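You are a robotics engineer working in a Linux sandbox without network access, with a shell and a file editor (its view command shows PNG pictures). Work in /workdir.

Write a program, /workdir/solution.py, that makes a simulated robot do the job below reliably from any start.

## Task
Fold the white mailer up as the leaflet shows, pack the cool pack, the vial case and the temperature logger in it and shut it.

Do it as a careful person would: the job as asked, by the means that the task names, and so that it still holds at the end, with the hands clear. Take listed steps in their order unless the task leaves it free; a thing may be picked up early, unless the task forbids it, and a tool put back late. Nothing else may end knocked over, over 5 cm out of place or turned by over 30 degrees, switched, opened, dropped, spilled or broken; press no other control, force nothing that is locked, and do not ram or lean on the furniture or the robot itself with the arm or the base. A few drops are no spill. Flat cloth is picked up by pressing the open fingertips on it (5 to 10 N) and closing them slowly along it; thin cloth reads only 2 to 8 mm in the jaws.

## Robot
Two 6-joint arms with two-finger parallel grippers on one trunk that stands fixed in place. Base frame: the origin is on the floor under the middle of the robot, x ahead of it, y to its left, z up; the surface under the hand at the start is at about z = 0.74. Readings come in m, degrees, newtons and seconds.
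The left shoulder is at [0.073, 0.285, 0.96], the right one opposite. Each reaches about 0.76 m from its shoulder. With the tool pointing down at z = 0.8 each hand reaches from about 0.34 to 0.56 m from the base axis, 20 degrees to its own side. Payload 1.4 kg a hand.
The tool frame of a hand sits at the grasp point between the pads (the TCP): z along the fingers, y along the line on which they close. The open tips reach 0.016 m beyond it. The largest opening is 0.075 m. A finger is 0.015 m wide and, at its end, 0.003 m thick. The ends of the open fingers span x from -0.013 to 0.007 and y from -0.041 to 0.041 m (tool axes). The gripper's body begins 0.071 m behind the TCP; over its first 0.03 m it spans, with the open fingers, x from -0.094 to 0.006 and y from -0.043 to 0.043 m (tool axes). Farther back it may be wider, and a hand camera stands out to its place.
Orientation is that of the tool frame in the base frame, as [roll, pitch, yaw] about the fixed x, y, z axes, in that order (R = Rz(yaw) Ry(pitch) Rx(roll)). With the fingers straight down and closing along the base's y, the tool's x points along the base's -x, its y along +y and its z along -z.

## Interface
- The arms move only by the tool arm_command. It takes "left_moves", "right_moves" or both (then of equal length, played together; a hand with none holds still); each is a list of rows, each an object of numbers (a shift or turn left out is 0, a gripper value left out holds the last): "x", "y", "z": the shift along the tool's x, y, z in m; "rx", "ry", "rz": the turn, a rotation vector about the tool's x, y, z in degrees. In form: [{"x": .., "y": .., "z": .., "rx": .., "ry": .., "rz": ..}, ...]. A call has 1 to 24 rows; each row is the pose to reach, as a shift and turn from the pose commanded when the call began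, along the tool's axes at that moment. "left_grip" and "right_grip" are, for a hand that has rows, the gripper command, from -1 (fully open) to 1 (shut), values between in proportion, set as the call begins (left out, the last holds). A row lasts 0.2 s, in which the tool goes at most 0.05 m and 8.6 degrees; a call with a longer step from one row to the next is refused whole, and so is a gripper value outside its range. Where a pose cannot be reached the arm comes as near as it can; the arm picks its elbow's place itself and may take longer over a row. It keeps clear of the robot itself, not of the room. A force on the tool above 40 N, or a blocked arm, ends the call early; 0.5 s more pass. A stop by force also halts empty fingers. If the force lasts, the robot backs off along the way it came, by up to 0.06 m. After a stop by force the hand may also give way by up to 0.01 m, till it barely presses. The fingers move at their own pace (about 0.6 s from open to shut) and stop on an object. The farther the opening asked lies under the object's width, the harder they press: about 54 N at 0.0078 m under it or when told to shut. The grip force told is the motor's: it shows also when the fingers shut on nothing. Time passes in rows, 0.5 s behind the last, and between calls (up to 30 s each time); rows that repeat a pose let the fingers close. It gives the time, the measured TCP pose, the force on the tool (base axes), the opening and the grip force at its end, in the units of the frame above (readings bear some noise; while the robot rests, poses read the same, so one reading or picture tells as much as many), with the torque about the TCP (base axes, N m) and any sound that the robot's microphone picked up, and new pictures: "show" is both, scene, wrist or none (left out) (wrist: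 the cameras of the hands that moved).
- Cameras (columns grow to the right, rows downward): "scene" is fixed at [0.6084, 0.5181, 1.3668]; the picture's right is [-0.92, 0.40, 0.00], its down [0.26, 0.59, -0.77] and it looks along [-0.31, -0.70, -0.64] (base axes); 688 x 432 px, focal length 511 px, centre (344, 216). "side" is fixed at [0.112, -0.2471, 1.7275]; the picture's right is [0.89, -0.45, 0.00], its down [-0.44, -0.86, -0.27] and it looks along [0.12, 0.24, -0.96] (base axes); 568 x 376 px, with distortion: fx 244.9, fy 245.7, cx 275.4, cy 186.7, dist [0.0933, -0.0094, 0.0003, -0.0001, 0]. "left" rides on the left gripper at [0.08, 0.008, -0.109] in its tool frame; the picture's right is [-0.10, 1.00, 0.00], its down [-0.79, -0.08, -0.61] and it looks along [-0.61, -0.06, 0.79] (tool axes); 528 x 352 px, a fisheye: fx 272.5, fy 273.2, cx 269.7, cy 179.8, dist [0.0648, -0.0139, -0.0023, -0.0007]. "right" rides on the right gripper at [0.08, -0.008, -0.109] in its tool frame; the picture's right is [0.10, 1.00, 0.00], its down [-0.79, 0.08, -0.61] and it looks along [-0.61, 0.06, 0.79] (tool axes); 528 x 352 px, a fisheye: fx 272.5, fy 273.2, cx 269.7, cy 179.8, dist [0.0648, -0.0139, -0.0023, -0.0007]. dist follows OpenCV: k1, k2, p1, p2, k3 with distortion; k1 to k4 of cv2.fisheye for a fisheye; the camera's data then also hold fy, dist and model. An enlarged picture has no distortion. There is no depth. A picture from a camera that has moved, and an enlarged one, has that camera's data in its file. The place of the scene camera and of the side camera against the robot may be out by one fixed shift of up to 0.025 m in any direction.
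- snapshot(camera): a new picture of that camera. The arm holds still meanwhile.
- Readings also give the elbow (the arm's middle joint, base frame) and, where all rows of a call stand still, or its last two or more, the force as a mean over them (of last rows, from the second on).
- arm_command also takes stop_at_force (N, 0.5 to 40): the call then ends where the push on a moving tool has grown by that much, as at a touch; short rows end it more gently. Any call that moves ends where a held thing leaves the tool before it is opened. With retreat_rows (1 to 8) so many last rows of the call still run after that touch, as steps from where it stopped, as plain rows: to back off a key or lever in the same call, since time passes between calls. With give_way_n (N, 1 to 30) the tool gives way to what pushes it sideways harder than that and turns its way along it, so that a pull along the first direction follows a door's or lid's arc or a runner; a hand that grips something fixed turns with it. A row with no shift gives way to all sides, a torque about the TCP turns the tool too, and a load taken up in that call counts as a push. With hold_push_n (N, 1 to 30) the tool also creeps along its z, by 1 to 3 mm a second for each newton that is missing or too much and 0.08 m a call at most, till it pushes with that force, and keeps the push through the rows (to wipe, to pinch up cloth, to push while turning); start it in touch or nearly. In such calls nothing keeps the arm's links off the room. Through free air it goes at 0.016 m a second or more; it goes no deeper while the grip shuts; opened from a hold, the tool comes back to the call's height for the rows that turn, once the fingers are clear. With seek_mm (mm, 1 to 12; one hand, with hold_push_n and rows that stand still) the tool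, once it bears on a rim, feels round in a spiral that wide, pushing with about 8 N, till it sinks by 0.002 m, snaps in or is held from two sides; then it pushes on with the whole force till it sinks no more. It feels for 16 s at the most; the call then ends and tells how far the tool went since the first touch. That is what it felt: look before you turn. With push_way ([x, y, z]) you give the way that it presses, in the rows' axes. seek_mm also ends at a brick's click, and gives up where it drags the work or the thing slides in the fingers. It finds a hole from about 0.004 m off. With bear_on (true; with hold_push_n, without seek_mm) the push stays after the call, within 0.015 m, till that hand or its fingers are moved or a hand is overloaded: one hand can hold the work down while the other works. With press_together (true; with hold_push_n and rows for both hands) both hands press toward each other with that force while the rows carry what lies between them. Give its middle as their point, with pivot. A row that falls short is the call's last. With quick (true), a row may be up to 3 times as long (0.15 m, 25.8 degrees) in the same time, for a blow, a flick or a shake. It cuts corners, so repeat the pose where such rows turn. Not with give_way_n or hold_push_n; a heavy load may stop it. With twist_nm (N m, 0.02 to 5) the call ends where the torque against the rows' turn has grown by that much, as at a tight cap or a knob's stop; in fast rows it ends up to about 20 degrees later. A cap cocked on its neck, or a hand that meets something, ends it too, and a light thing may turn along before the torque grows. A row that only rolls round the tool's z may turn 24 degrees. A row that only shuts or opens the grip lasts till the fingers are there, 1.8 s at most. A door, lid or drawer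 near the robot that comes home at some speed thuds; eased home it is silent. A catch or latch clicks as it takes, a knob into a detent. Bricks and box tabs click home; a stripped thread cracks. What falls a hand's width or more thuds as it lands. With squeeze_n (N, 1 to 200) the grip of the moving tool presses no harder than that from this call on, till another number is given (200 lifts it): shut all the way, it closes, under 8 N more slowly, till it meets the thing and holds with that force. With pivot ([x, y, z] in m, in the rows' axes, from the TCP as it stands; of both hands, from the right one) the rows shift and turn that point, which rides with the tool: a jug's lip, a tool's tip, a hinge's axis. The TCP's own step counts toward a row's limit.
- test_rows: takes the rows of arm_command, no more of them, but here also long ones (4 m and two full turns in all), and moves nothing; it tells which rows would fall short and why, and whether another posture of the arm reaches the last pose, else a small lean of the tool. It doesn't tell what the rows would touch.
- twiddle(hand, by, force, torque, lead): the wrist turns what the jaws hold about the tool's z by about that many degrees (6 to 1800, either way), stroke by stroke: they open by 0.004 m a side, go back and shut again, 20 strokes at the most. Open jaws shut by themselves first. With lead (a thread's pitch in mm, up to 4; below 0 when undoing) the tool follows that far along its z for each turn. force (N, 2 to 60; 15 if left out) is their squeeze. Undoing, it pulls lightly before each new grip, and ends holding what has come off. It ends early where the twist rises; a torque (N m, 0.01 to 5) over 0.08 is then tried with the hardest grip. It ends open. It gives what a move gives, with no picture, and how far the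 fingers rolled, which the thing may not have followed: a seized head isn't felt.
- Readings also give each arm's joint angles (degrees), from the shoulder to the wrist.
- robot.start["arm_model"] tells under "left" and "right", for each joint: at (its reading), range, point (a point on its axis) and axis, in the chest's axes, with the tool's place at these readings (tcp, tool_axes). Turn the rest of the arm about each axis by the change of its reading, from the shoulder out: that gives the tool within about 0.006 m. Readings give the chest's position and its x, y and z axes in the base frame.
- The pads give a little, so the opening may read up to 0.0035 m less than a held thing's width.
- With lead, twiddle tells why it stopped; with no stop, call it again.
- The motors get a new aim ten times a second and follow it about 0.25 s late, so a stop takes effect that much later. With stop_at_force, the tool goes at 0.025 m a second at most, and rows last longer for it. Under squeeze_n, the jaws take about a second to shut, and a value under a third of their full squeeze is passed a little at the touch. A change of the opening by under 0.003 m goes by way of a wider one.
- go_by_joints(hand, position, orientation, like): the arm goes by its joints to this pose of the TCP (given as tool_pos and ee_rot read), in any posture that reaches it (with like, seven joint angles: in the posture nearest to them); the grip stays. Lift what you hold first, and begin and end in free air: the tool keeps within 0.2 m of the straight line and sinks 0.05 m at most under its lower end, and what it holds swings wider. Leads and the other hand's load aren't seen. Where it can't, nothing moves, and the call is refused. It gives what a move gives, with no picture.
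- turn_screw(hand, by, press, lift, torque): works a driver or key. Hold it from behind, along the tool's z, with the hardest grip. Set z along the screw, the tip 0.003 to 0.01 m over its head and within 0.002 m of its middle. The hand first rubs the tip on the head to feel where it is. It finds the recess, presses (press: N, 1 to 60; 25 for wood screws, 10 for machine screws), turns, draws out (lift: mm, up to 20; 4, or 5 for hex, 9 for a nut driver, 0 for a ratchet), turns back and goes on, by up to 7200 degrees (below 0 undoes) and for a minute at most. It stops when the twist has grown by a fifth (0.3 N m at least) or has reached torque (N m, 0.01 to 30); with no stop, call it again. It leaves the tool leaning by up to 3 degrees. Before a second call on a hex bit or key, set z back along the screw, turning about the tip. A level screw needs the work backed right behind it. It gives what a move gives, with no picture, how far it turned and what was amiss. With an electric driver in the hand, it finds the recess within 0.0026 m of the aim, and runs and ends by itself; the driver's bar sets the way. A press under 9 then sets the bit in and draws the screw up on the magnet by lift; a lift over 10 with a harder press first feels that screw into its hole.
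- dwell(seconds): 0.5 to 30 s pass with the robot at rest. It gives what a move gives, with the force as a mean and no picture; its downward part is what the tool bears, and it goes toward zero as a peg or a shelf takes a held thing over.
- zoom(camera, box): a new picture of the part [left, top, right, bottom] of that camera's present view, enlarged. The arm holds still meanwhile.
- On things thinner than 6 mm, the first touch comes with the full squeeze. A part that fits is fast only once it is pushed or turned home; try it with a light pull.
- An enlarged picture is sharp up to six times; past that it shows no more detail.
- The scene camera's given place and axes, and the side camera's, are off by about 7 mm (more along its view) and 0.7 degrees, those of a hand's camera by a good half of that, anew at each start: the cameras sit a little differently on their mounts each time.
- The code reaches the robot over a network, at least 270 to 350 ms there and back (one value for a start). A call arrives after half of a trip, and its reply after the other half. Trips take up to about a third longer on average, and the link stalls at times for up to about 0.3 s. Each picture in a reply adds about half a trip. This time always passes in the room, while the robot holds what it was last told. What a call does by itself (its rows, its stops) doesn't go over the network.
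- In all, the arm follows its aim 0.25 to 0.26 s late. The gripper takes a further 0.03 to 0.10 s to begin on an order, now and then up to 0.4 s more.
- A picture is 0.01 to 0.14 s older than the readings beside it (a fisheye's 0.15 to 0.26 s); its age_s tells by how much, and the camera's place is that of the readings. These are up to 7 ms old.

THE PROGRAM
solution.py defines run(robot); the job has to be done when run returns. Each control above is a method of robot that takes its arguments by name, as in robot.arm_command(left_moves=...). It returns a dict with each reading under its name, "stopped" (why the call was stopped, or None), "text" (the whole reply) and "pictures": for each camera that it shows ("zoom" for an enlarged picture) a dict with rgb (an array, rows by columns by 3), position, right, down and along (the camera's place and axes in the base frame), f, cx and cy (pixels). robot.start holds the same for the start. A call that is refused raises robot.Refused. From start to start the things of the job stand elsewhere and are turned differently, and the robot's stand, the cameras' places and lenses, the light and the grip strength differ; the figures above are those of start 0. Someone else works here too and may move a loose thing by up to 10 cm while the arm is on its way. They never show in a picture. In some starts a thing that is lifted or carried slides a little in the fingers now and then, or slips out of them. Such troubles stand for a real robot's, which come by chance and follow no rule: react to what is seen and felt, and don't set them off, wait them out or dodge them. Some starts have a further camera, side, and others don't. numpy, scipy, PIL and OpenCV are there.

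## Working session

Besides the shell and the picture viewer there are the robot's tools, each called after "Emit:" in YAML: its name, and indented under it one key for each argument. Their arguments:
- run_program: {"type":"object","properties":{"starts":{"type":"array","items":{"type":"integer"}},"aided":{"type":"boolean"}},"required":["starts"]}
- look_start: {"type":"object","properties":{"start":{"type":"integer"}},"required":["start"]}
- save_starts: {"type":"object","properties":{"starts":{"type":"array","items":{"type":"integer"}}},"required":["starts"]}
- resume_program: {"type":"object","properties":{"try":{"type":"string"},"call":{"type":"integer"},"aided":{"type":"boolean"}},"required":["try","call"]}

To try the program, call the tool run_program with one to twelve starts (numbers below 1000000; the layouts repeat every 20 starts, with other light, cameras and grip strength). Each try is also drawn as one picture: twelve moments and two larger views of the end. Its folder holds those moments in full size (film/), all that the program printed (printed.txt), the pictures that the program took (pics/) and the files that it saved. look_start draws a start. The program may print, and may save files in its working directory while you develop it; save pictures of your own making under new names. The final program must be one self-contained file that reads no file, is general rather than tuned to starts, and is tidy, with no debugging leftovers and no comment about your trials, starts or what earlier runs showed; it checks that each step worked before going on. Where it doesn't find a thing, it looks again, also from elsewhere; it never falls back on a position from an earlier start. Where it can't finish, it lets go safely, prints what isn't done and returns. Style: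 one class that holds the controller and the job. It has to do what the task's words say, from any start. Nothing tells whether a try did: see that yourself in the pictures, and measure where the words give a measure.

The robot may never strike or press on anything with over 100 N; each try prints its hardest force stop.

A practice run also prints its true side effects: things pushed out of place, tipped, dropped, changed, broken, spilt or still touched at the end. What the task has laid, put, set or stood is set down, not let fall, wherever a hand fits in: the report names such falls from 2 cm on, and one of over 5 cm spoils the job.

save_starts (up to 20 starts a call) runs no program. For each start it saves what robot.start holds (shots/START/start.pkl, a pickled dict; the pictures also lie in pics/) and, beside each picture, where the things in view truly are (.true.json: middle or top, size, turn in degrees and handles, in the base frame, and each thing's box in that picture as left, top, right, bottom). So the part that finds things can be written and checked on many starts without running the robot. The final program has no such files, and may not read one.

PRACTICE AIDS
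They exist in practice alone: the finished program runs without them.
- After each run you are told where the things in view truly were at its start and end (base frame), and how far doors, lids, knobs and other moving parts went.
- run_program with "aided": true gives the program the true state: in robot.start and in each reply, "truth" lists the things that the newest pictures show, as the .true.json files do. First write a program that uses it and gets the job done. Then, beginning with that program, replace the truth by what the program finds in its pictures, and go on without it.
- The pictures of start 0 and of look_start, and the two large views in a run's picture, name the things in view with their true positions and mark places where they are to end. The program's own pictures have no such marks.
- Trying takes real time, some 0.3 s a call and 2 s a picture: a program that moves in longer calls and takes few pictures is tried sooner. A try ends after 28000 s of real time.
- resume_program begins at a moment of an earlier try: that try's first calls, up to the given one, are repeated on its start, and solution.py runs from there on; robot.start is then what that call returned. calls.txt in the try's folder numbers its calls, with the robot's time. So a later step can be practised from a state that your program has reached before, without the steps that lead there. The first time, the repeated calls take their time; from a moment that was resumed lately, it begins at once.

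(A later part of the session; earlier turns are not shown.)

```bash
cd /workdir && ls && cat build.sh && wc -l src/* && cat src/a_base.py
```

```text
__pycache__
body.py
build.sh
cal9.pkl
calib.py
cam.py
dev.py
devwrap.py
exp1.py
exp2.py
exp3.py
fake.py
gapinfo.py
geo.py
items.json
job.py
kin.py
kpfit.py
last.sh
look.py
mail.py
main.py
model.py
pics
poses.json
q1.py
q2.py
q3.py
q4.py
q5.py
rect.py
runs
s1.py
s2.py
s3.py
shots
solution.py
src
start0
t1.py
t2.py
t3.py
t4.py
t5.py
t6.py
t7.py
t8.py
t9.py
top.py
top2.py
v
x9.pkl
#!/bin/bash
cat /workdir/src/[a-z]_*.py > /workdir/main.py
  300 src/a_base.py
  243 src/b_vision.py
  301 src/c_control.py
  219 src/d_items.py
    4 src/z_run.py
 1067 total
"""Folds a flat mailer box, packs three things in it and shuts it.

Lengths are in mm, forces in N, angles in degrees (joint angles in radians). The mailer's frame has its
origin in the middle of the base, with u toward the lid, v to the left and w up.

Both arms are calibrated against the flat blank with their own cameras. A model of the hinged card is
fitted to new pictures before and after each step. Pushes come from the softness of the joints: the
command is laid beyond the contact by as much as gives the wanted force.
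"""
import itertools
from collections import namedtuple
from types import SimpleNamespace

import cv2
import numpy as np
from scipy.optimize import least_squares
from scipy.spatial.transform import Rotation

HANDS = ("left", "right")
SIDE = {"left": 1, "right": -1}
OTHER = {"left": "right", "right": "left"}
U, V, UP = np.eye(3)
TABLE = 740.0  # the calibration puts the table top at this height
OPEN = 75.0
FINGERTIP = np.array([-1, 0, 16.0])  # the middle of the shut fingers' end, in tool axes

JOINTS = [0, 1, 3, 4, 5, 6]  # the third reading is no joint
STIFFNESS = np.array([80, 80, 80, 10, 10, 10]) * 1000.0  # N mm per radian
FLEX = np.array([0.03, 0.03, 0.03, 0.13, 0.13, 0.13])  # share of a joint's give that its reading misses
DROOP = np.array([0, 12, 12, 85, 60, 0]) * 1e-6  # unread bend under the hand's weight, per mm of lever
# Spread of an arm's errors: joint zeros, shift and turn of its base, shift and turn of its camera, droop.
ARM_SPREAD = np.r_[[0.01] * 3, [0.04] * 3, [3] * 3, [0.006] * 3, 3, 3, 6, [0.007] * 3, 0.3]

Way = namedtuple("Way", "pose force point")  # tool pose, push, and the tool's point that pushes
Panel = namedtuple("Panel", "parent hinge outward outline")


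# ---------------------------------------------------------------- geometry

def cos(angle):
    return np.cos(np.radians(angle))


def sin(angle):
    return np.sin(np.radians(angle))


def ray(angle):
    return np.array([cos(angle), sin(angle)])


def unit(vector):
    return np.asarray(vector, float) / np.linalg.norm(vector)


def turn(axis, radians):
    k = np.array([[0, -axis[2], axis[1]], [axis[2], 0, -axis[0]], [-axis[1], axis[0], 0]])
    return np.eye(3) + np.sin(radians) * k + (1 - np.cos(radians)) * k @ k


def rotvec(rotation):
    return Rotation.from_matrix(rotation).as_rotvec()


def pose(position, rotation=np.eye(3)):
    result = np.eye(4)
    result[:3, :3], result[:3, 3] = rotation, position
    return result


def small_pose(six):
    return pose(six[:3], Rotation.from_rotvec(six[3:]).as_matrix())


def on_table(place):
    """The pose of a thing at (x, y, yaw)."""
    return pose((place[0], place[1], TABLE), turn(UP, np.radians(place[2])))


def apply(frame, points):
    return np.asarray(points, float) @ frame[:3, :3].T + frame[:3, 3]


def unapply(frame, points):
    return (np.asarray(points, float) - frame[:3, 3]) @ frame[:3, :3]


def axes(z, x):
    """The orientation with this z axis and with its x axis as near to x as can be."""
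    z = unit(z)
    x = unit(x - z * (z @ x))
    return np.stack([x, np.cross(z, x), z], 1)


def tilt(front=0.0, out=0.0):
    """The direction of fingers whose hand leans toward the robot and to its own side."""
    return np.array([np.tan(np.radians(front)), -np.tan(np.radians(out)), -1.0])


def apart(a, b):
    """Distance and angle between two poses."""
    return np.linalg.norm(a[:3, 3] - b[:3, 3]), np.degrees(np.linalg.norm(rotvec(a[:3, :3].T @ b[:3, :3])))


def between(a, b, share):
    rotation = Rotation.from_rotvec(share * rotvec(a.pose[:3, :3].T @ b.pose[:3, :3])).as_matrix()
    position, force, point = (p + (q - p) * share for p, q in
                              ((a.pose[:3, 3], b.pose[:3, 3]), (a.force, b.force), (a.point, b.point)))
    return Way(pose(position, a.pose[:3, :3] @ rotation), force, point)


def grid(*ranges):
    return np.stack(np.meshgrid(*ranges, indexing="ij"), -1).reshape(-1, len(ranges))


# ---------------------------------------------------------------- arms

def make_arm(start, hand):
    model = start["arm_model"][hand]
    chest = 1000 * np.array([0, 0, start["chest position"][2]])
    arm = SimpleNamespace(
        zero=np.radians(model["at"])[JOINTS], limits=np.radians(model["range"])[JOINTS],
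        points=1000 * np.array(model["point"])[JOINTS] + chest, axes=[unit(model["axis"][j]) for j in JOINTS],
        tool=pose(1000 * np.array(model["tcp"]) + chest, axes(model["tool_axes"][2], model["tool_axes"][0])),
        errors=np.zeros(len(ARM_SPREAD)), width=OPEN)
    arm.sent = arm.joints = read_joints(start, hand)
    picture = start["pictures"][hand]
    camera = pose(1000 * np.array(picture["position"]), axes(picture["along"], picture["right"]))
    arm.mount = np.linalg.inv(chain(arm, arm.joints)[0]) @ camera
    arm.way = Way(tool_pose(arm, arm.joints), np.zeros(3), np.zeros(3))
    return arm


def read_joints(reply, hand):
    return np.radians(reply[hand + "_joint angles"])[JOINTS]


def chain(arm, joints):
    """The tool pose by the robot's own model, and a point and the direction of each joint axis."""
    frame, points, directions = np.eye(4), [], []
    for point, axis, angle in zip(arm.points, arm.axes, joints - arm.zero):
        points.append(apply(frame, point))
        directions.append(frame[:3, :3] @ axis)
        rotation = turn(axis, angle)
        frame = frame @ pose(point - rotation @ point, rotation)
    return frame @ arm.tool, np.array(points), np.array(directions)


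def levers(arm, joints, point):
    """How a point of the tool moves for each joint, per radian."""
    tool, points, directions = chain(arm, joints)
    return np.cross(directions, apply(tool, point) - points)


def unread(arm, joints):
    """What the joints are truly turned by beyond their readings."""
    return arm.errors[:6] - (1 + arm.errors[18]) * DROOP * levers(arm, joints, (-40, 0, -110))[:, 2]


def tool_pose(arm, joints):
    return small_pose(arm.errors[6:12]) @ chain(arm, joints + unread(arm, joints))[0]


def camera_mount(arm):
    return arm.mount @ small_pose(arm.errors[12:18])


def solve_joints(arm, goal, seed):
    """The readings at which the tool truly has this pose, and by how much they miss it."""
    goal = np.linalg.inv(small_pose(arm.errors[6:12])) @ goal
    joints = seed + unread(arm, seed)
    for _ in range(25):
        tool, points, directions = chain(arm, joints)
        miss = np.r_[goal[:3, 3] - tool[:3, 3], 200 * rotvec(goal[:3, :3] @ tool[:3, :3].T)]
        if np.linalg.norm(miss) < 0.02:
            break
        jacobian = np.vstack([np.cross(directions, tool[:3, 3] - points).T, 200 * directions.T])
        step = np.linalg.solve(jacobian.T @ jacobian + 10 * np.eye(6), jacobian.T @ miss)
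        joints = joints + step * min(1, 0.3 / np.abs(step).max())
        joints[2] = max(joints[2], 0.5)  # keeps the elbow bent
    return joints - unread(arm, joints - arm.errors[:6]), np.linalg.norm(miss)


def spare_turn(arm, joints):
    """How far the joints are from the nearest of their limits."""
    return np.degrees(min((joints - arm.limits[:, 0]).min(), (arm.limits[:, 1] - joints).min()))


def finger_points():
    """Points on the shut fingers, in tool axes from their tip."""
    points = []
    for back in np.arange(0, 70, 2.0):
        thick = np.interp(back, [0, 28, 68], [3, 7, 24])
        for x in np.linspace(np.interp(back, [0, 50, 60, 70], [-7, -52, -69, -94]), 6, 12):
            points += [(x, thick, -back), (x, -thick, -back)]
    return np.array(points)


FINGERS = finger_points()
# Balls round the hand in tool axes: the rail's corners, the camera and the wrist.
HAND_BALLS = np.array([(x, y, z, 0) for x in (-95, 6) for y in (-43, 43) for z in (-54, -84)]
                      + [(89, 0, -121, 24), (-44, 0, -115, 32), (-44, 0, -170, 32)], float)
PLATFORM = np.array([(-140, -430, 800), (150, 430, 855)])  # the corners of the plate that carries the arms


# ---------------------------------------------------------------- the mailer's shape

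def mailer_panels():
    """The panels of the flat blank; each hangs on its parent by a crease through `hinge`."""
    def mirrored(half):
        return np.vstack([half, (np.array(half) * [1, -1])[::-1]])

    notch = [(-110, 0) + 10.5 * ray(a) for a in (15, 45, 70, 90)]
    corner = [(241, 56) + 22 * ray(a) for a in (90, 67.5, 45, 22.5, 0)]
    ear = np.array([(108.5, 90), (107, 113), (93, 138), (59, 138), (55, 134.5), (55, 90)])
    wing = [(113.5, 82.3), (114.5, 90), (119, 100), (127, 110), (138, 120), (155.5, 132.5), (186.5, 132.5),
            (204, 82.3)]
    panels = {
        "base": Panel(None, None, None, mirrored([(-51.5, 93.4), (51.5, 93.4)])),
        "front": Panel("base", -51.5 * U, -U, mirrored(notch + [(-110, 91), (-51.5, 91)])),
        "back": Panel("base", 51.5 * U, U, mirrored([(51.5, 91), (110.4, 91)])),
        "lid": Panel("back", 110.4 * U, U, mirrored([(110.4, 82.3), (210, 82.3)])),
        "tuck": Panel("lid", 210 * U, U, mirrored([(210, 78)] + corner))}
    for hand, side in SIDE.items():
        for name, parent, hinge, outline in (
                ("front ear", "front", 90, ear * [-1, 1]),
                ("back ear", "back", 90, ear),
                ("wing", "lid", 82.3, wing),
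                ("wall", "base", 93.4, [(-52.7, 93.4), (-52.7, 152.4), (52.7, 152.4), (52.7, 93.4)]),
                ("top", hand + " wall", 152.4, [(-48.3, 152.4), (-48.3, 159), (48.3, 159), (48.3, 152.4)]),
                ("inner", hand + " top", 159, [(-48, 159), (-45.7, 216.5), (-10, 216.5), (-8, 219.5), (8, 219.5),
                                               (10, 216.5), (45.7, 216.5), (48, 159)])):
            panels[f"{hand} {name}"] = Panel(parent, hinge * side * V, side * V, np.array(outline) * [1, side])
    return panels


PANELS = mailer_panels()
HINGES = list(PANELS)[1:]


def panel_raster():
    raster = np.zeros((600, 600), np.uint8)
    for number, panel in enumerate(PANELS.values()):
        cv2.fillPoly(raster, [np.round(16 * (panel.outline + 300)).astype(np.int32)], number + 1, shift=4)
    return raster.astype(int) - 1


RASTER = panel_raster()


def panel_at(flat):
    """The number of the panel at these points of the flat blank, or -1."""
    cell = np.clip(np.round(flat[..., :2] + 300), 0, 599).astype(int)
    return RASTER[cell[..., 1], cell[..., 0]]


def rim_samples():
    """Points along all edges of the panels: panel, place, outward normal and whether the card is cut there."""
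    numbers, points, normals = [], [], []
    for number, panel in enumerate(PANELS.values()):
        ends = list(zip(panel.outline, np.roll(panel.outline, -1, 0)))
        sense = np.sign(sum(a[0] * b[1] - a[1] * b[0] for a, b in ends))
        for a, b in ends:
            length, along = np.linalg.norm(b - a), unit(b - a)
            for s in np.linspace(3, length - 3, max(2, int(length / 5))) if length > 8 else ():
                numbers.append(number)
                points.append([*(a + s * along), 1.5])
                normals.append([sense * along[1], -sense * along[0], 0])
    points, normals = np.array(points), np.array(normals)
    return SimpleNamespace(panel=np.array(numbers), point=points, normal=normals,
                           cut=panel_at(points + 1.8 * normals) < 0)


RIM = rim_samples()


def panel_frames(angles):
    """For each panel, what takes its points from the flat blank to the folded mailer."""
    frames = {"base": np.eye(4)}
    for name in HINGES:
        parent, hinge, outward, _ = PANELS[name]
        rotation, hinge = turn((outward[1], -outward[0], 0), np.radians(angles[name])), hinge + 1.5 * UP
        frames[name] = frames[parent] @ pose(hinge - rotation @ hinge, rotation)
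    return np.array(list(frames.values()))


def folded(frames, numbers, flat):
    return np.einsum("nij,nj->ni", frames[numbers, :3, :3], flat) + frames[numbers, :3, 3]


def first_hit(frames, eye, points):
    """The share of the way from the eye to each point at which the card is met (inf where it isn't)."""
    first = np.full(len(points), np.inf)
    for number, frame in enumerate(frames):
        start = unapply(frame, eye)
        step = unapply(frame, points) - start
        share = (1.5 - start[2]) / (step[:, 2] + 1e-9)
        met = (share > 0) & (panel_at(start + share[:, None] * step) == number)
        first[met] = np.minimum(first[met], share[met])
    return first
```

```bash
cd /workdir && cat src/b_vision.py
```

```text
# ---------------------------------------------------------------- pictures

def make_view(picture, hand, joints, camera):
    """A hand camera's picture with its lens, its pose and the maps that the fits work on."""
    rgb = cv2.GaussianBlur(picture["rgb"].astype(np.float32), (0, 0), 0.7) + 2
    smooth = cv2.GaussianBlur(rgb, (0, 0), 1.0)
    bottom = smooth[int(0.72 * len(rgb)):].reshape(-1, 3)
    fingers = bottom[bottom[:, 1] < np.percentile(bottom[:, 1], 40)].mean(0)  # they are grey
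    dark = smooth.max(2) < 0.42 * np.percentile(rgb[..., 1], 90)
    dark = cv2.dilate(cv2.morphologyEx(dark.astype(np.uint8), cv2.MORPH_OPEN, np.ones((7, 7))), np.ones((5, 5)))
    hsv = cv2.cvtColor(np.clip(smooth * fingers.mean() / fingers, 0, 255).astype(np.uint8), cv2.COLOR_RGB2HSV)
    green = np.log(smooth[..., 1] / smooth[..., 0] * fingers[0] / fingers[1])
    usable = (dark == 0) & (hsv[..., 1] < 100)
    usable[:3] = usable[-3:] = usable[:, :3] = usable[:, -3:] = False
    return SimpleNamespace(
        hand=hand, joints=joints, camera=camera, rgb=rgb, hsv=hsv, lens=np.r_[picture["dist"][::-1], 1],
        focal=np.array([picture["f"], picture["fy"]]), centre=np.array([picture["cx"], picture["cy"]]),
        red=rgb[..., 0].copy(), usable=usable.astype(np.float32), dark=dark.astype(np.float32),
        card=(usable * np.clip((0.065 - green) / 0.03, -1, 1)).astype(np.float32))  # card 1, table -1


def project(view, points, camera=None):
    seen = unapply(view.camera if camera is None else camera, points)
    radius = np.hypot(seen[..., 0], seen[..., 1]) + 1e-9
    angle = np.minimum(np.arctan2(radius, seen[..., 2]), 1.35)
    return seen[..., :2] * (angle * np.polyval(view.lens, angle ** 2) / radius)[..., None] * view.focal + view.centre


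def sight_lines(view, pixels):
    """The directions of pixels in the camera's axes."""
    flat = (np.asarray(pixels, float) - view.centre) / view.focal
    radius = angle = np.linalg.norm(flat, axis=-1, keepdims=True) + 1e-9
    for _ in range(12):
        angle = radius / np.polyval(view.lens, angle ** 2)
    return np.concatenate([flat / radius * np.sin(angle), np.cos(angle)], -1)


def on_level(view, pixels, height):
    """Where pixels lie on the level at this height over the table."""
    lines = sight_lines(view, pixels) @ view.camera[:3, :3].T
    eye = view.camera[:3, 3]
    return eye + lines * (TABLE + height - eye[2]) / np.minimum(lines[..., 2:], -1e-3)


def sample(image, pixels):
    rows = pixels.astype(np.float32).reshape(-1, pixels.shape[-2], 2)
    return cv2.remap(image, rows, None, cv2.INTER_LINEAR).reshape(pixels.shape[:-1])


def fingertip_points():
    """The corners of the open fingers that the hand's camera sees as their tips."""
    return np.array([[5.5, side * (OPEN / 2 + 1.5), 15] for side in (-1, 1)])


def find_fingertip(view, guess):
    left, top = int(guess[0]) - 32, int(guess[1]) - 25
    patch = cv2.resize(view.rgb[top:top + 60, left:left + 64, 1], None, fx=4, fy=4, interpolation=cv2.INTER_CUBIC)
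    level = (np.percentile(patch[-40:], 15) + np.percentile(patch[:60], 30)) / 2
    for _ in range(2):
        mask = cv2.morphologyEx((patch < level).astype(np.uint8), cv2.MORPH_OPEN,
                                cv2.getStructuringElement(cv2.MORPH_ELLIPSE, (9, 9)))
        labels = cv2.connectedComponents(mask)[1]
        rows, columns = np.nonzero(labels == np.bincount(labels[-1], minlength=2)[1:].argmax() + 1)
        if not len(rows) or not 20 < rows.min() < 210:
            return np.full(2, np.nan)
        row, column = rows.min(), columns[rows < rows.min() + 10].mean()
        near = patch[:, max(0, int(column) - 5):int(column) + 5]
        behind, finger = np.median(near[row - 20:row - 8]), np.median(near[row + 10:row + 24])
        if behind < 1.6 * finger:
            return np.full(2, np.nan)
        level = (behind + finger) / 2
    return np.array([left + (column + 0.5) / 4 - 0.5, top + row / 4 - 0.5])


# ---------------------------------------------------------------- finding the mailer

def search_mailer(views, place, angles, reach, swing):
    """The place within reach and swing where the shape covers most card and is ringed by most table."""
    frames, probes = panel_frames(angles), []
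    for view in views:
        eye = unapply(on_table(place), view.camera[:3, 3])
        inner, outer = (np.vstack([folded(frames, RIM.panel, RIM.point + d * RIM.normal)[k::3]
                                   for k, d in enumerate(depths)]) for depths in ((-4, -12, -25), (4, 10, 20)))
        inner = inner[np.isfinite(first_hit(frames, eye, inner))]
        outer = outer[np.isinf(first_hit(frames, eye, outer))]
        inner, outer = (points[np.linspace(0, len(points) - 1, 150).astype(int)] for points in (inner, outer))
        probes.append(np.vstack([inner, outer]))

    def scores(places):
        total = 0
        for view, points in zip(views, probes):
            c, s = cos(places[:, 2:]), sin(places[:, 2:])
            world = np.stack([places[:, :1] + c * points[:, 0] - s * points[:, 1],
                              places[:, 1:2] + s * points[:, 0] + c * points[:, 1], 0 * c + points[:, 2] + TABLE], -1)
            total = total + sample(view.card, project(view, world)) @ np.repeat([1, -1], 150) / 300 / len(views)
        return total

    best = np.array([place], float)
    for step, twist in ((20, 9), (7, 3), (2.5, 1)):
        shifts = step * np.arange(-(reach // step), reach // step + 1)
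        turns = twist * np.arange(-(swing // twist), swing // twist + 1)
        places = (best[:, None] + grid(shifts, shifts, turns)).reshape(-1, 3)
        score = np.concatenate([scores(part) for part in np.array_split(places, len(places) // 1000 + 1)])
        best, reach, swing = places[np.argsort(-score)[:3]], step, twist
    return best[0], score.max()


def visible_rim(view, camera, place, frames):
    """Which rim samples show as an edge, and where they lie on the face that is turned to the camera."""
    eye = unapply(on_table(place), camera[:3, 3])
    facing = np.sign([unapply(frame, eye)[2] - 1.5 for frame in frames])
    flat = RIM.point + 1.5 * facing[RIM.panel, None] * UP
    hidden = first_hit(frames, eye, folded(frames, RIM.panel, flat)) < 0.992
    backed = np.isfinite(first_hit(frames, eye, folded(frames, RIM.panel, flat + 4 * RIM.normal)))
    return ~hidden & (RIM.cut | ~backed), flat


def rim_pixels(view, camera, place, frames, numbers, flat):
    return project(view, apply(on_table(place), folded(frames, numbers, flat)), camera)


def measure_rim(view, camera, place, frames, reach):
    """Looks across each visible rim sample for the drop in brightness at the card's edge."""
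    shown, flat = visible_rim(view, camera, place, frames)
    here, beyond, along = (rim_pixels(view, camera, place, frames, RIM.panel, flat + step)
                           for step in (0, RIM.normal, np.cross(RIM.normal, UP)))
    normal = (along - here)[:, ::-1] * [1, -1]
    normal /= np.linalg.norm(normal, axis=1, keepdims=True) + 1e-9
    normal *= np.sign(np.sum(normal * (beyond - here), 1))[:, None]
    steps = np.arange(-reach - 1, reach + 1.01, 0.5)
    across = here[:, None] + normal[:, None] * steps[:, None]
    profile = sample(view.red, across)
    drop = (profile[:, :-2] - profile[:, 2:]) / (profile.max(1, keepdims=True) + 1)
    peak = drop[:, 1:-1].argmax(1) + 1
    before, top, after = (drop[np.arange(len(peak)), peak + k] for k in (-1, 0, 1))
    offset = steps[peak + 1] + 0.5 * np.clip(0.5 * (before - after) / (before - 2 * top + after - 1e-9), -1, 1)
    shown &= sample(view.usable, across).min(1) > 0.5
    return SimpleNamespace(shown=shown, flat=flat, pixel=here + normal * offset[:, None], normal=normal, drop=top)


def fit_mailer(views, place, angles, place_spread, hinge_spread, camera_spread, reaches):
    """Fits the place, the hinges named in hinge_spread and each camera's pose to the card's edges."""
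    free = list(hinge_spread)
    first = np.r_[place, [angles[name] for name in free], np.zeros(6 * len(views))]
    scale = np.r_[[place_spread] * 3, list(hinge_spread.values()), np.tile(np.repeat(camera_spread, 3), len(views))]

    def unpack(x):
        bent = {**angles, **dict(zip(free, x[3:]))}
        cameras = [view.camera @ small_pose(six * np.repeat([1, np.pi / 180], 3))
                   for view, six in zip(views, x[3 + len(free):].reshape(-1, 6))]
        return bent, panel_frames(bent), cameras

    def misses(x):
        _, frames, cameras = unpack(x)
        return np.concatenate([
            np.sum((rim_pixels(view, camera, x[:3], frames, RIM.panel, rim.flat) - rim.pixel) * rim.normal, 1)
            for view, camera, rim in zip(views, cameras, rims)])

    x = first.copy()
    for reach in reaches:
        _, frames, cameras = unpack(x)
        rims = [measure_rim(view, camera, x[:3], frames, reach) for view, camera in zip(views, cameras)]
        shown = np.concatenate([rim.shown for rim in rims])
        trust = shown * np.concatenate([(rim.drop > 0.04) * np.where(RIM.cut, 1, 0.3) for rim in rims])
        miss = misses(x)
        jacobian = np.stack([(misses(x + 0.01 * step) - miss) / 0.01 for step in np.eye(len(x))], 1)
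        step = np.zeros(len(x))
        for _ in range(5):
            weight = trust / (1 + ((miss + jacobian @ step) / (0.25 * reach)) ** 2) ** 2
            information = (jacobian.T * weight) @ jacobian + np.diag(scale ** -2.0)
            step = -np.linalg.solve(information, (jacobian.T * weight) @ miss + (x - first) / scale ** 2)
        x += step
    met = (trust > 0) & (np.abs(miss + jacobian @ step) < 1)
    bent, _, cameras = unpack(x)
    return SimpleNamespace(place=x[:3], angles=bent, cameras=cameras, covariance=np.linalg.inv(information),
                           met=met.sum(), share=met.sum() / max(shown.sum(), 1))


# ---------------------------------------------------------------- finding the things to pack

ITEMS = {  # length, width and height; range of hue
    "cool pack": SimpleNamespace(size=np.array([72, 44, 17.0]), hue=(97, 114)),
    "vial case": SimpleNamespace(size=np.array([70, 36, 18.0]), hue=(18, 32)),
    "temperature logger": SimpleNamespace(size=np.array([58, 28, 16.0]), hue=(5, 16))}
PACKING_LEAN = 30  # keeps the hand clear of the upright lid
COMPASS = ray(np.arange(0, 360, 15.0))


def item_corners(size, place, lift=0.0):
    return apply(on_table(place), grid([-0.5, 0.5], [-0.5, 0.5], [0, 1]) * size + lift * UP)


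def colour_patches(view, item):
    """The outlines of the patches that have an item's colour."""
    mask = cv2.inRange(view.hsv, (item.hue[0], 115, 35), (item.hue[1], 255, 255))
    mask = cv2.morphologyEx(mask, cv2.MORPH_CLOSE, np.ones((5, 5)))
    outlines = cv2.findContours(mask, cv2.RETR_EXTERNAL, cv2.CHAIN_APPROX_NONE)[0]
    return [outline[:, 0].astype(float) for outline in outlines if cv2.contourArea(cv2.convexHull(outline)) > 60]


def sight_item(view, item):
    """Fits the item's block to each patch of its colour that is wholly in view."""
    sightings = []
    for outline in colour_patches(view, item):
        centre = on_level(view, outline.mean(0), item.size[2] / 2)
        distance = np.linalg.norm(centre - view.camera[:3, 3])
        edge = np.r_[outline.min(0), view.red.shape[::-1] - outline.max(0)].min()
        if distance > 800 or edge < 3:
            continue
        extent = (outline @ COMPASS).max(0) + 0.5

        def misses(place):
            return (project(view, item_corners(item.size, place)) @ COMPASS).max(0) - extent

        fit = min((least_squares(misses, [*centre[:2], yaw], max_nfev=20) for yaw in (0, 60, 120)),
                  key=lambda result: result.cost)
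        miss = np.sqrt(np.mean(fit.fun ** 2)) * distance / view.focal[0]
        if miss < 4:
            sightings.append(SimpleNamespace(place=fit.x, miss=miss, distance=distance))
    return sightings


def make_grasp(name, yaw, lean=PACKING_LEAN, roll=0, skew=0):
    """The tool's pose against a thing that it holds by its sides, and the widths that go with it."""
    rotation = turn(UP, np.radians(yaw + skew)) @ axes(tilt(lean, roll), -U)
    length, width = ITEMS[name].size[[1, 0] if yaw % 180 else [0, 1]]
    opening = min(OPEN, width + 26 + abs(skew) / 2)
    height = 3 + 6.5 * abs(sin(lean)) + width / 2 * abs(sin(roll))
    return SimpleNamespace(tool=pose(height * UP - rotation @ FINGERTIP, rotation), width=width, opening=opening, yaw=yaw)


def packing_grasps(name):
    return [make_grasp(name, yaw) for yaw in (0, 180)]


def any_grasps(name):
    """All grasps of a thing, the surest first."""
    yaws = (0, 180, 90, 270) if ITEMS[name].size[0] < OPEN - 12 else (0, 180)
    choices = itertools.product(yaws, (PACKING_LEAN, 15, 0, 42, -12), (0, -7, 7, -14, 14), (0, -12, 12, -24, 24))
    return [make_grasp(name, *choice) for choice in
            sorted(choices, key=lambda c: c[0] % 180 / 60 + abs(c[1] - PACKING_LEAN) / 60 + abs(c[2]) / 8 + abs(c[3]) / 12)]
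```

```bash
cd /workdir && cat src/c_control.py
```

```text
# ---------------------------------------------------------------- the controller and the job

WORLD = on_table((0, 0, 0))
WORK_X = 390.0  # both hands reach every fold while the base's middle lies here
MAP_STEP = 5.0
MAP_X, MAP_Y = np.arange(100, 900, MAP_STEP), np.arange(-600, 600, MAP_STEP)
NO_PUSH = np.zeros(3)
LEAFLET_LEAN = 22
HOVER, CARRY = 65.0, 28.0  # heights for looking at a thing and for carrying it over the others
ITEM_SQUEEZE = 20
SLIDE_PUSH = 7.0
# Fingertip places over the table, with the tool's z and x: for an overview, and leaning as the folds do.
SURVEY = (((290, 150, 200), tilt(0, 0), -U),
          ((380, 140, 170), tilt(0, 8), V),
          ((420, 200, 220), tilt(14, 0), -U),
          ((400, 290, 190), tilt(0, -10), -U * 0.3 - V),
          ((330, 130, 120), tilt(0, 20), V - U))
SEARCH = (((270, 330, 170), tilt(0, 0), -U),
          ((330, 380, 190), tilt(0, -12), -V),
          ((500, 340, 180), tilt(22, 0), -U),
          ((480, 160, 180), tilt(20, 10), V - U))
CLOSE_UPS = (((350, 140, 70), tilt(0, 0), -U),
             ((400, 120, 90), tilt(28, 40), -U),
             ((440, 130, 70), tilt(0, 52), -U),
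             ((370, 110, 80), tilt(5, 35), V),
             ((340, 120, 80), tilt(28, 18), V))


class Packer:
    """Drives both arms and does the job. A step that fails raises RuntimeError."""

    def __init__(self, robot):
        self.robot = robot
        self.reply = robot.start
        self.arms = {hand: make_arm(robot.start, hand) for hand in HANDS}
        for hand, arm in self.arms.items():
            arm.rest = solve_joints(arm, pose((380, 300 * SIDE[hand], 830), axes(-UP, -U)), arm.joints)[0]
        self.place = np.zeros(3)  # x, y and yaw of the mailer
        self.angles = dict.fromkeys(HINGES, 0.0)
        self.items = {}  # x, y and yaw of each thing that lies on the table
        self.blank_sightings = []  # a list of camera poses for each place in which the flat blank has lain
        self.fingertips = {hand: [] for hand in HANDS}
        self.room = self.near = self.far = None
        self.packed = set()
        self.carrying = False
        self.clicks = 0

    # ------------------------------------------------------------ moving

    @property
    def box(self):
        return on_table(self.place)

    def way(self, hand, position, z, x, force=NO_PUSH, finger=None, width=0.0, frame=None):
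        """A waypoint of the fingertips in the mailer's frame, mirrored so that v > 0 is the hand's own side.

        With finger, it is the pad of the finger on that side that is placed, for jaws open by width.
        """
        frame = self.box if frame is None else frame
        mirror = np.array([1, SIDE[hand], 1])
        rotation = axes(mirror * z, mirror * x)
        across = 0 if finger is None else np.sign(rotation[:, 1] @ (mirror * finger)) * width / 2
        point = FINGERTIP + across * V
        return Way(frame @ pose(mirror * position - rotation @ point, rotation),
                   frame[:3, :3] @ (mirror * force), point)

    def measured(self, hand):
        arm, joints = self.arms[hand], read_joints(self.reply, hand)
        return tool_pose(arm, joints - FLEX * (arm.sent - joints))

    def tip(self, hand):
        """Where the last waypoint's point has got to, in the mirrored mailer frame."""
        return unapply(self.box, apply(self.measured(hand), self.arms[hand].way.point)) * [1, SIDE[hand], 1]

    def opening(self, hand):
        return 1000 * self.reply[hand + "_gripper_width"]

    def softness(self, hand, direction):
        """By how many mm the pushing point gives way along a direction for each newton."""
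        arm = self.arms[hand]
        direction = self.box[:3, :3] @ (direction * [1, SIDE[hand], 1])
        return np.sum((levers(arm, arm.joints, arm.way.point) @ direction) ** 2 * (1 + FLEX) / STIFFNESS)

    def plan(self, paths, step, twist, hold):
        """Cuts the hands' paths into rows; a row holds waypoint, joints and command of each hand."""
        now, rows = {hand: self.arms[hand].way for hand in paths}, []
        for leg in range(max(map(len, paths.values()))):
            goal, count = {hand: path[min(leg, len(path) - 1)] for hand, path in paths.items()}, 1
            for hand in paths:
                distance, angle = apart(now[hand].pose, goal[hand].pose)
                load = np.linalg.norm(now[hand].force - goal[hand].force)
                count = max(count, int(np.ceil(max((distance + 4 * load) / step, (angle + 1.3 * load) / twist))))
            rows += [{hand: between(now[hand], goal[hand], (k + 1) / count) for hand in paths} for k in range(count)]
            now = goal
        for hand in paths:
            arm = self.arms[hand]
            joints = arm.joints
            for row in rows:
                way = row[hand]
                joints, miss = solve_joints(arm, way.pose, joints)
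                if miss > 8 or spare_turn(arm, joints) < -8:
                    raise RuntimeError(f"the {hand} hand can't reach that far")
                give = levers(arm, joints + arm.errors[:6], way.point) @ way.force * (1 + FLEX) / STIFFNESS
                row[hand] = way, joints, np.clip(joints + give, *(arm.limits + [0.01, -0.01]).T)
        return rows + [rows[-1]] * hold

    def next_rows(self, rows):
        """Takes one call's rows from the list, with more put in where the command would step too far."""
        sent, taken = {hand: self.arms[hand].sent for hand in rows[0]}, []
        while rows and len(taken) < 24:
            row = rows[0]
            steps = [apart(*(chain(self.arms[hand], joints)[0] for joints in (sent[hand], row[hand][2])))
                     for hand in row]
            excess = np.max(np.array(steps) / [48, 8.3])
            if excess > 1:
                row = {hand: (way, joints, sent[hand] + (goal - sent[hand]) * 0.85 / excess)
                       for hand, (way, joints, goal) in row.items()}
            else:
                rows.pop(0)
            taken.append(row)
            sent = {hand: row[hand][2] for hand in row}
        return taken

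    def send(self, rows, options):
        moves = {}
        for hand in rows[0]:
            arm = self.arms[hand]
            origin = np.linalg.inv(chain(arm, arm.sent)[0])
            shifts = [origin @ chain(arm, row[hand][2])[0] for row in rows]
            moves[hand + "_moves"] = [
                dict(zip(("x", "y", "z", "rx", "ry", "rz"),
                         np.r_[shift[:3, 3] / 1000, np.degrees(rotvec(shift[:3, :3]))].tolist())) for shift in shifts]
        self.reply = self.robot.arm_command(**moves, **options)
        self.clicks += str(self.reply.get("heard", "")).count("click")
        for hand, (way, joints, sent) in rows[-1].items():
            self.arms[hand].way, self.arms[hand].joints, self.arms[hand].sent = way, joints, sent

    def play(self, paths, widths=None, step=30, twist=7, hold=0, show=None, **options):
        """Moves the hands along their paths together. The jaws set out for their widths at the start."""
        rows = self.plan(paths, step, twist, hold)
        for hand, width in (widths or {}).items():
            self.arms[hand].width = width
            options[hand + "_grip"] = float(np.clip(1 - 2 * width / OPEN, -1, 1))
        restarts = 0
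        while rows:
            taken = self.next_rows(rows)
            self.send(taken, {**options, "show": show} if show and not rows else options)
            stopped = self.reply["stopped"]
            short = [hand for hand in paths if f"{hand} hand out of reach" in self.reply["text"]]
            for hand in HANDS if stopped else short:
                self.arms[hand].sent = read_joints(self.reply, hand)
            if stopped and "left the tool" in stopped and not self.carrying and restarts < 3:
                restarts += 1  # springy card sets this stop off as well
                rows = taken[int(stopped.split("row ")[1].split()[0]) - 1:] + rows
                for hand in set(HANDS) - set(paths):
                    self.play({hand: [self.arms[hand].way]})
            elif stopped or short:
                for hand in HANDS if stopped else short:
                    arm = self.arms[hand]
                    arm.joints, arm.way = arm.sent, Way(self.measured(hand), NO_PUSH, arm.way.point)
                raise RuntimeError(stopped or f"the {short[0]} hand fell short of its pose")

    def move(self, hand, *path, width=None, **options):
        self.play({hand: path}, None if width is None else {hand: width}, **options)

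    def shifted(self, hand, shift, way=None):
        """The hand's waypoint without its push, shifted in the base frame."""
        way = way or self.arms[hand].way
        return Way(pose(shift) @ way.pose, NO_PUSH, way.point)

    def settle(self, hand, way):
        """Goes to a waypoint in free air and makes up for what the joints' friction leaves."""
        self.move(hand, way, hold=1)
        for _ in range(2):
            miss = way.pose[:3, 3] - self.measured(hand)[:3, 3]
            if np.linalg.norm(miss) > 0.7:
                self.move(hand, self.shifted(hand, 0.8 * miss), hold=1)

    def lifting(self, hand, height):
        return [self.shifted(hand, 0 * UP), self.shifted(hand, height * UP)]

    def home(self, hand):
        return self.way(hand, (-70, 250, 150), -UP, V - U)

    # ------------------------------------------------------------ looking

    def aimed(self, hand, eye, target, frame=None):
        """The waypoint at which the hand's camera sits at eye and sees the target above the fingers."""
        line = np.array(target, float) - eye
        rotation = axes(line, -UP) @ turn(V, np.radians(21))
        tip = eye + rotation @ (-81, 0, 125)
        return self.way(hand, tip, rotation[:, 2], rotation[:, 0], frame=frame)

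    def view(self, hand):
        arm, joints = self.arms[hand], read_joints(self.reply, hand)
        return make_view(self.reply["pictures"][hand], hand, joints, tool_pose(arm, joints) @ camera_mount(arm))

    def take_views(self, paths):
        self.play(paths, dict.fromkeys(paths, OPEN), step=45, twist=8, hold=2, show="wrist")
        return [self.view(hand) for hand in paths]

    def tour(self, stops):
        """Pictures of both hands from each of these fingertip places and leans over the table."""
        return [view for position, z, x in stops for view in
                self.take_views({hand: [self.way(hand, position, z, x, frame=WORLD)] for hand in HANDS})]

    def sight_blank(self, view, place):
        """The camera's pose against the flat blank, with a matrix that weighs an error in that pose."""
        place, _ = search_mailer([view], place, self.angles, 40, 9)
        fit = fit_mailer([view], place, self.angles, 1e-3, {}, (20, 6), (10, 8, 6, 4, 3, 3, 2, 2))
        if fit.met < 50 or fit.share < 0.5:
            return None
        spread = 0.2 * fit.covariance[3:, 3:] + np.diag([0.8] * 3 + [0.17] * 3) ** 2
        return SimpleNamespace(hand=view.hand, joints=view.joints, weight=np.linalg.inv(np.linalg.cholesky(spread)),
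                               camera=np.linalg.inv(on_table(place)) @ fit.cameras[0])

    def calibrate(self, views):
        """Fits the errors of both arms, and the blank's place, to all pictures of the flat blank."""
        sightings = [s for s in (self.sight_blank(view, self.place) for view in views) if s]
        if min(sum(s.hand == hand for s in sightings) for hand in HANDS) < 2:
            raise RuntimeError("the flat mailer isn't seen well enough")
        self.blank_sightings.append((self.place, sightings))
        tips = {}
        for view in views:
            guesses = project(view, fingertip_points(), self.arms[view.hand].mount)
            self.fingertips[view.hand].append([find_fingertip(view, guess) for guess in guesses])
            tips[view.hand] = sight_lines(view, np.ma.median(np.ma.masked_invalid(self.fingertips[view.hand]), 0)
                                          .filled(np.nan))
        count = len(ARM_SPREAD)

        def misses(x):
            result = []
            for hand, errors in zip(HANDS, x[:2 * count].reshape(2, -1)):
                self.arms[hand].errors = errors * ARM_SPREAD
                lines = unapply(camera_mount(self.arms[hand]), fingertip_points())
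                lines /= np.linalg.norm(lines, axis=1, keepdims=True)
                result += [errors, np.nan_to_num(lines - tips[hand]).ravel() / 0.001]
            for place, (_, group) in zip(x[2 * count:].reshape(-1, 3), self.blank_sightings):
                for seen in group:
                    arm = self.arms[seen.hand]
                    miss = np.linalg.inv(on_table(place) @ seen.camera) @ tool_pose(arm, seen.joints) @ camera_mount(arm)
                    miss = seen.weight @ np.r_[miss[:3, 3], np.degrees(rotvec(miss[:3, :3]))]
                    result.append(miss / (1 + miss @ miss / 40) ** 0.25)
            return np.concatenate(result)

        first = [self.arms[hand].errors / ARM_SPREAD for hand in HANDS] + [place for place, _ in self.blank_sightings]
        best = least_squares(misses, np.concatenate(first), method="lm", ftol=1e-4).x
        misses(best)
        self.place = best[-3:]
        for view in views:
            view.camera = tool_pose(self.arms[view.hand], view.joints) @ camera_mount(self.arms[view.hand])
        for arm in self.arms.values():
            arm.way = arm.way._replace(pose=tool_pose(arm, arm.joints))

    def find_items(self, views, names):
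        """Takes for each thing the sighting that most views agree on."""
        for name in names:
            sightings = [s for view in views for s in sight_item(view, ITEMS[name])]
            if sightings:
                weights = np.array([1 / (1 + s.miss ** 2) / s.distance ** 2 for s in sightings])
                places = np.array([s.place for s in sightings])
                agree = np.linalg.norm(places[:, None, :2] - places[:, :2], axis=2) < 25
                self.items[name] = places[np.argmax(agree @ weights + weights)]

    def map_table(self, views):
        """Maps how much free table there is round each spot, and how far it reaches before the robot."""
        cells = grid(MAP_X, MAP_Y, [TABLE]).reshape(len(MAP_X), len(MAP_Y), 3)
        free = np.any([sample(view.card, project(view, cells)) < -0.5 for view in views], 0)
        covered = panel_at(unapply(self.box, cells)) >= 0
        for place in self.items.values():
            covered |= np.linalg.norm(cells[..., :2] - place[:2], axis=2) < 45
        free = (free | cv2.dilate(covered.astype(np.uint8), np.ones((5, 5))).astype(bool)).astype(np.uint8)
        free = cv2.morphologyEx(free, cv2.MORPH_CLOSE, np.ones((5, 5)))
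        self.room = MAP_STEP * cv2.distanceTransform(np.pad(free, 1), cv2.DIST_L2, 5)[1:-1, 1:-1]
        barred = MAP_X[free[:, np.abs(MAP_Y) < 140].mean(1) < 0.85]
        self.near = barred[barred < self.place[0]].max(initial=MAP_X[0])
        self.far = barred[barred > self.place[0] + 100].min(initial=MAP_X[-1])

    def survey(self):
        """Finds the blank, the things and the free table, and calibrates the arms."""
        for hand in HANDS:  # makes the commanded pose a known one
            self.reply = self.robot.go_by_joints(
                hand=hand, position=list(self.robot.start[hand + "_tool_pos"]),
                orientation=list(self.robot.start[hand + "_ee_rot"]), like=list(self.robot.start[hand + "_joint angles"]))
        views = self.tour(SURVEY)
        self.place, score = search_mailer(views[:4], (400, 0, 0), self.angles, 260, 180)
        self.calibrate(views)
        self.find_items(views, ITEMS)
        self.map_table(views)

    def watching(self, hand):
        return self.aimed(hand, (-120, 260, 260), (15, 0, 55))

    def look(self, changed=()):
        views = self.take_views({hand: [self.watching(hand)] for hand in HANDS})
        self.place, _ = search_mailer(views, self.place, self.angles, 120, 27)
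        fit = fit_mailer(views, self.place, self.angles, 20, {}, (1.0, 0.25), (6, 4, 3, 2, 2))
        self.place = fit.place
        return views
```

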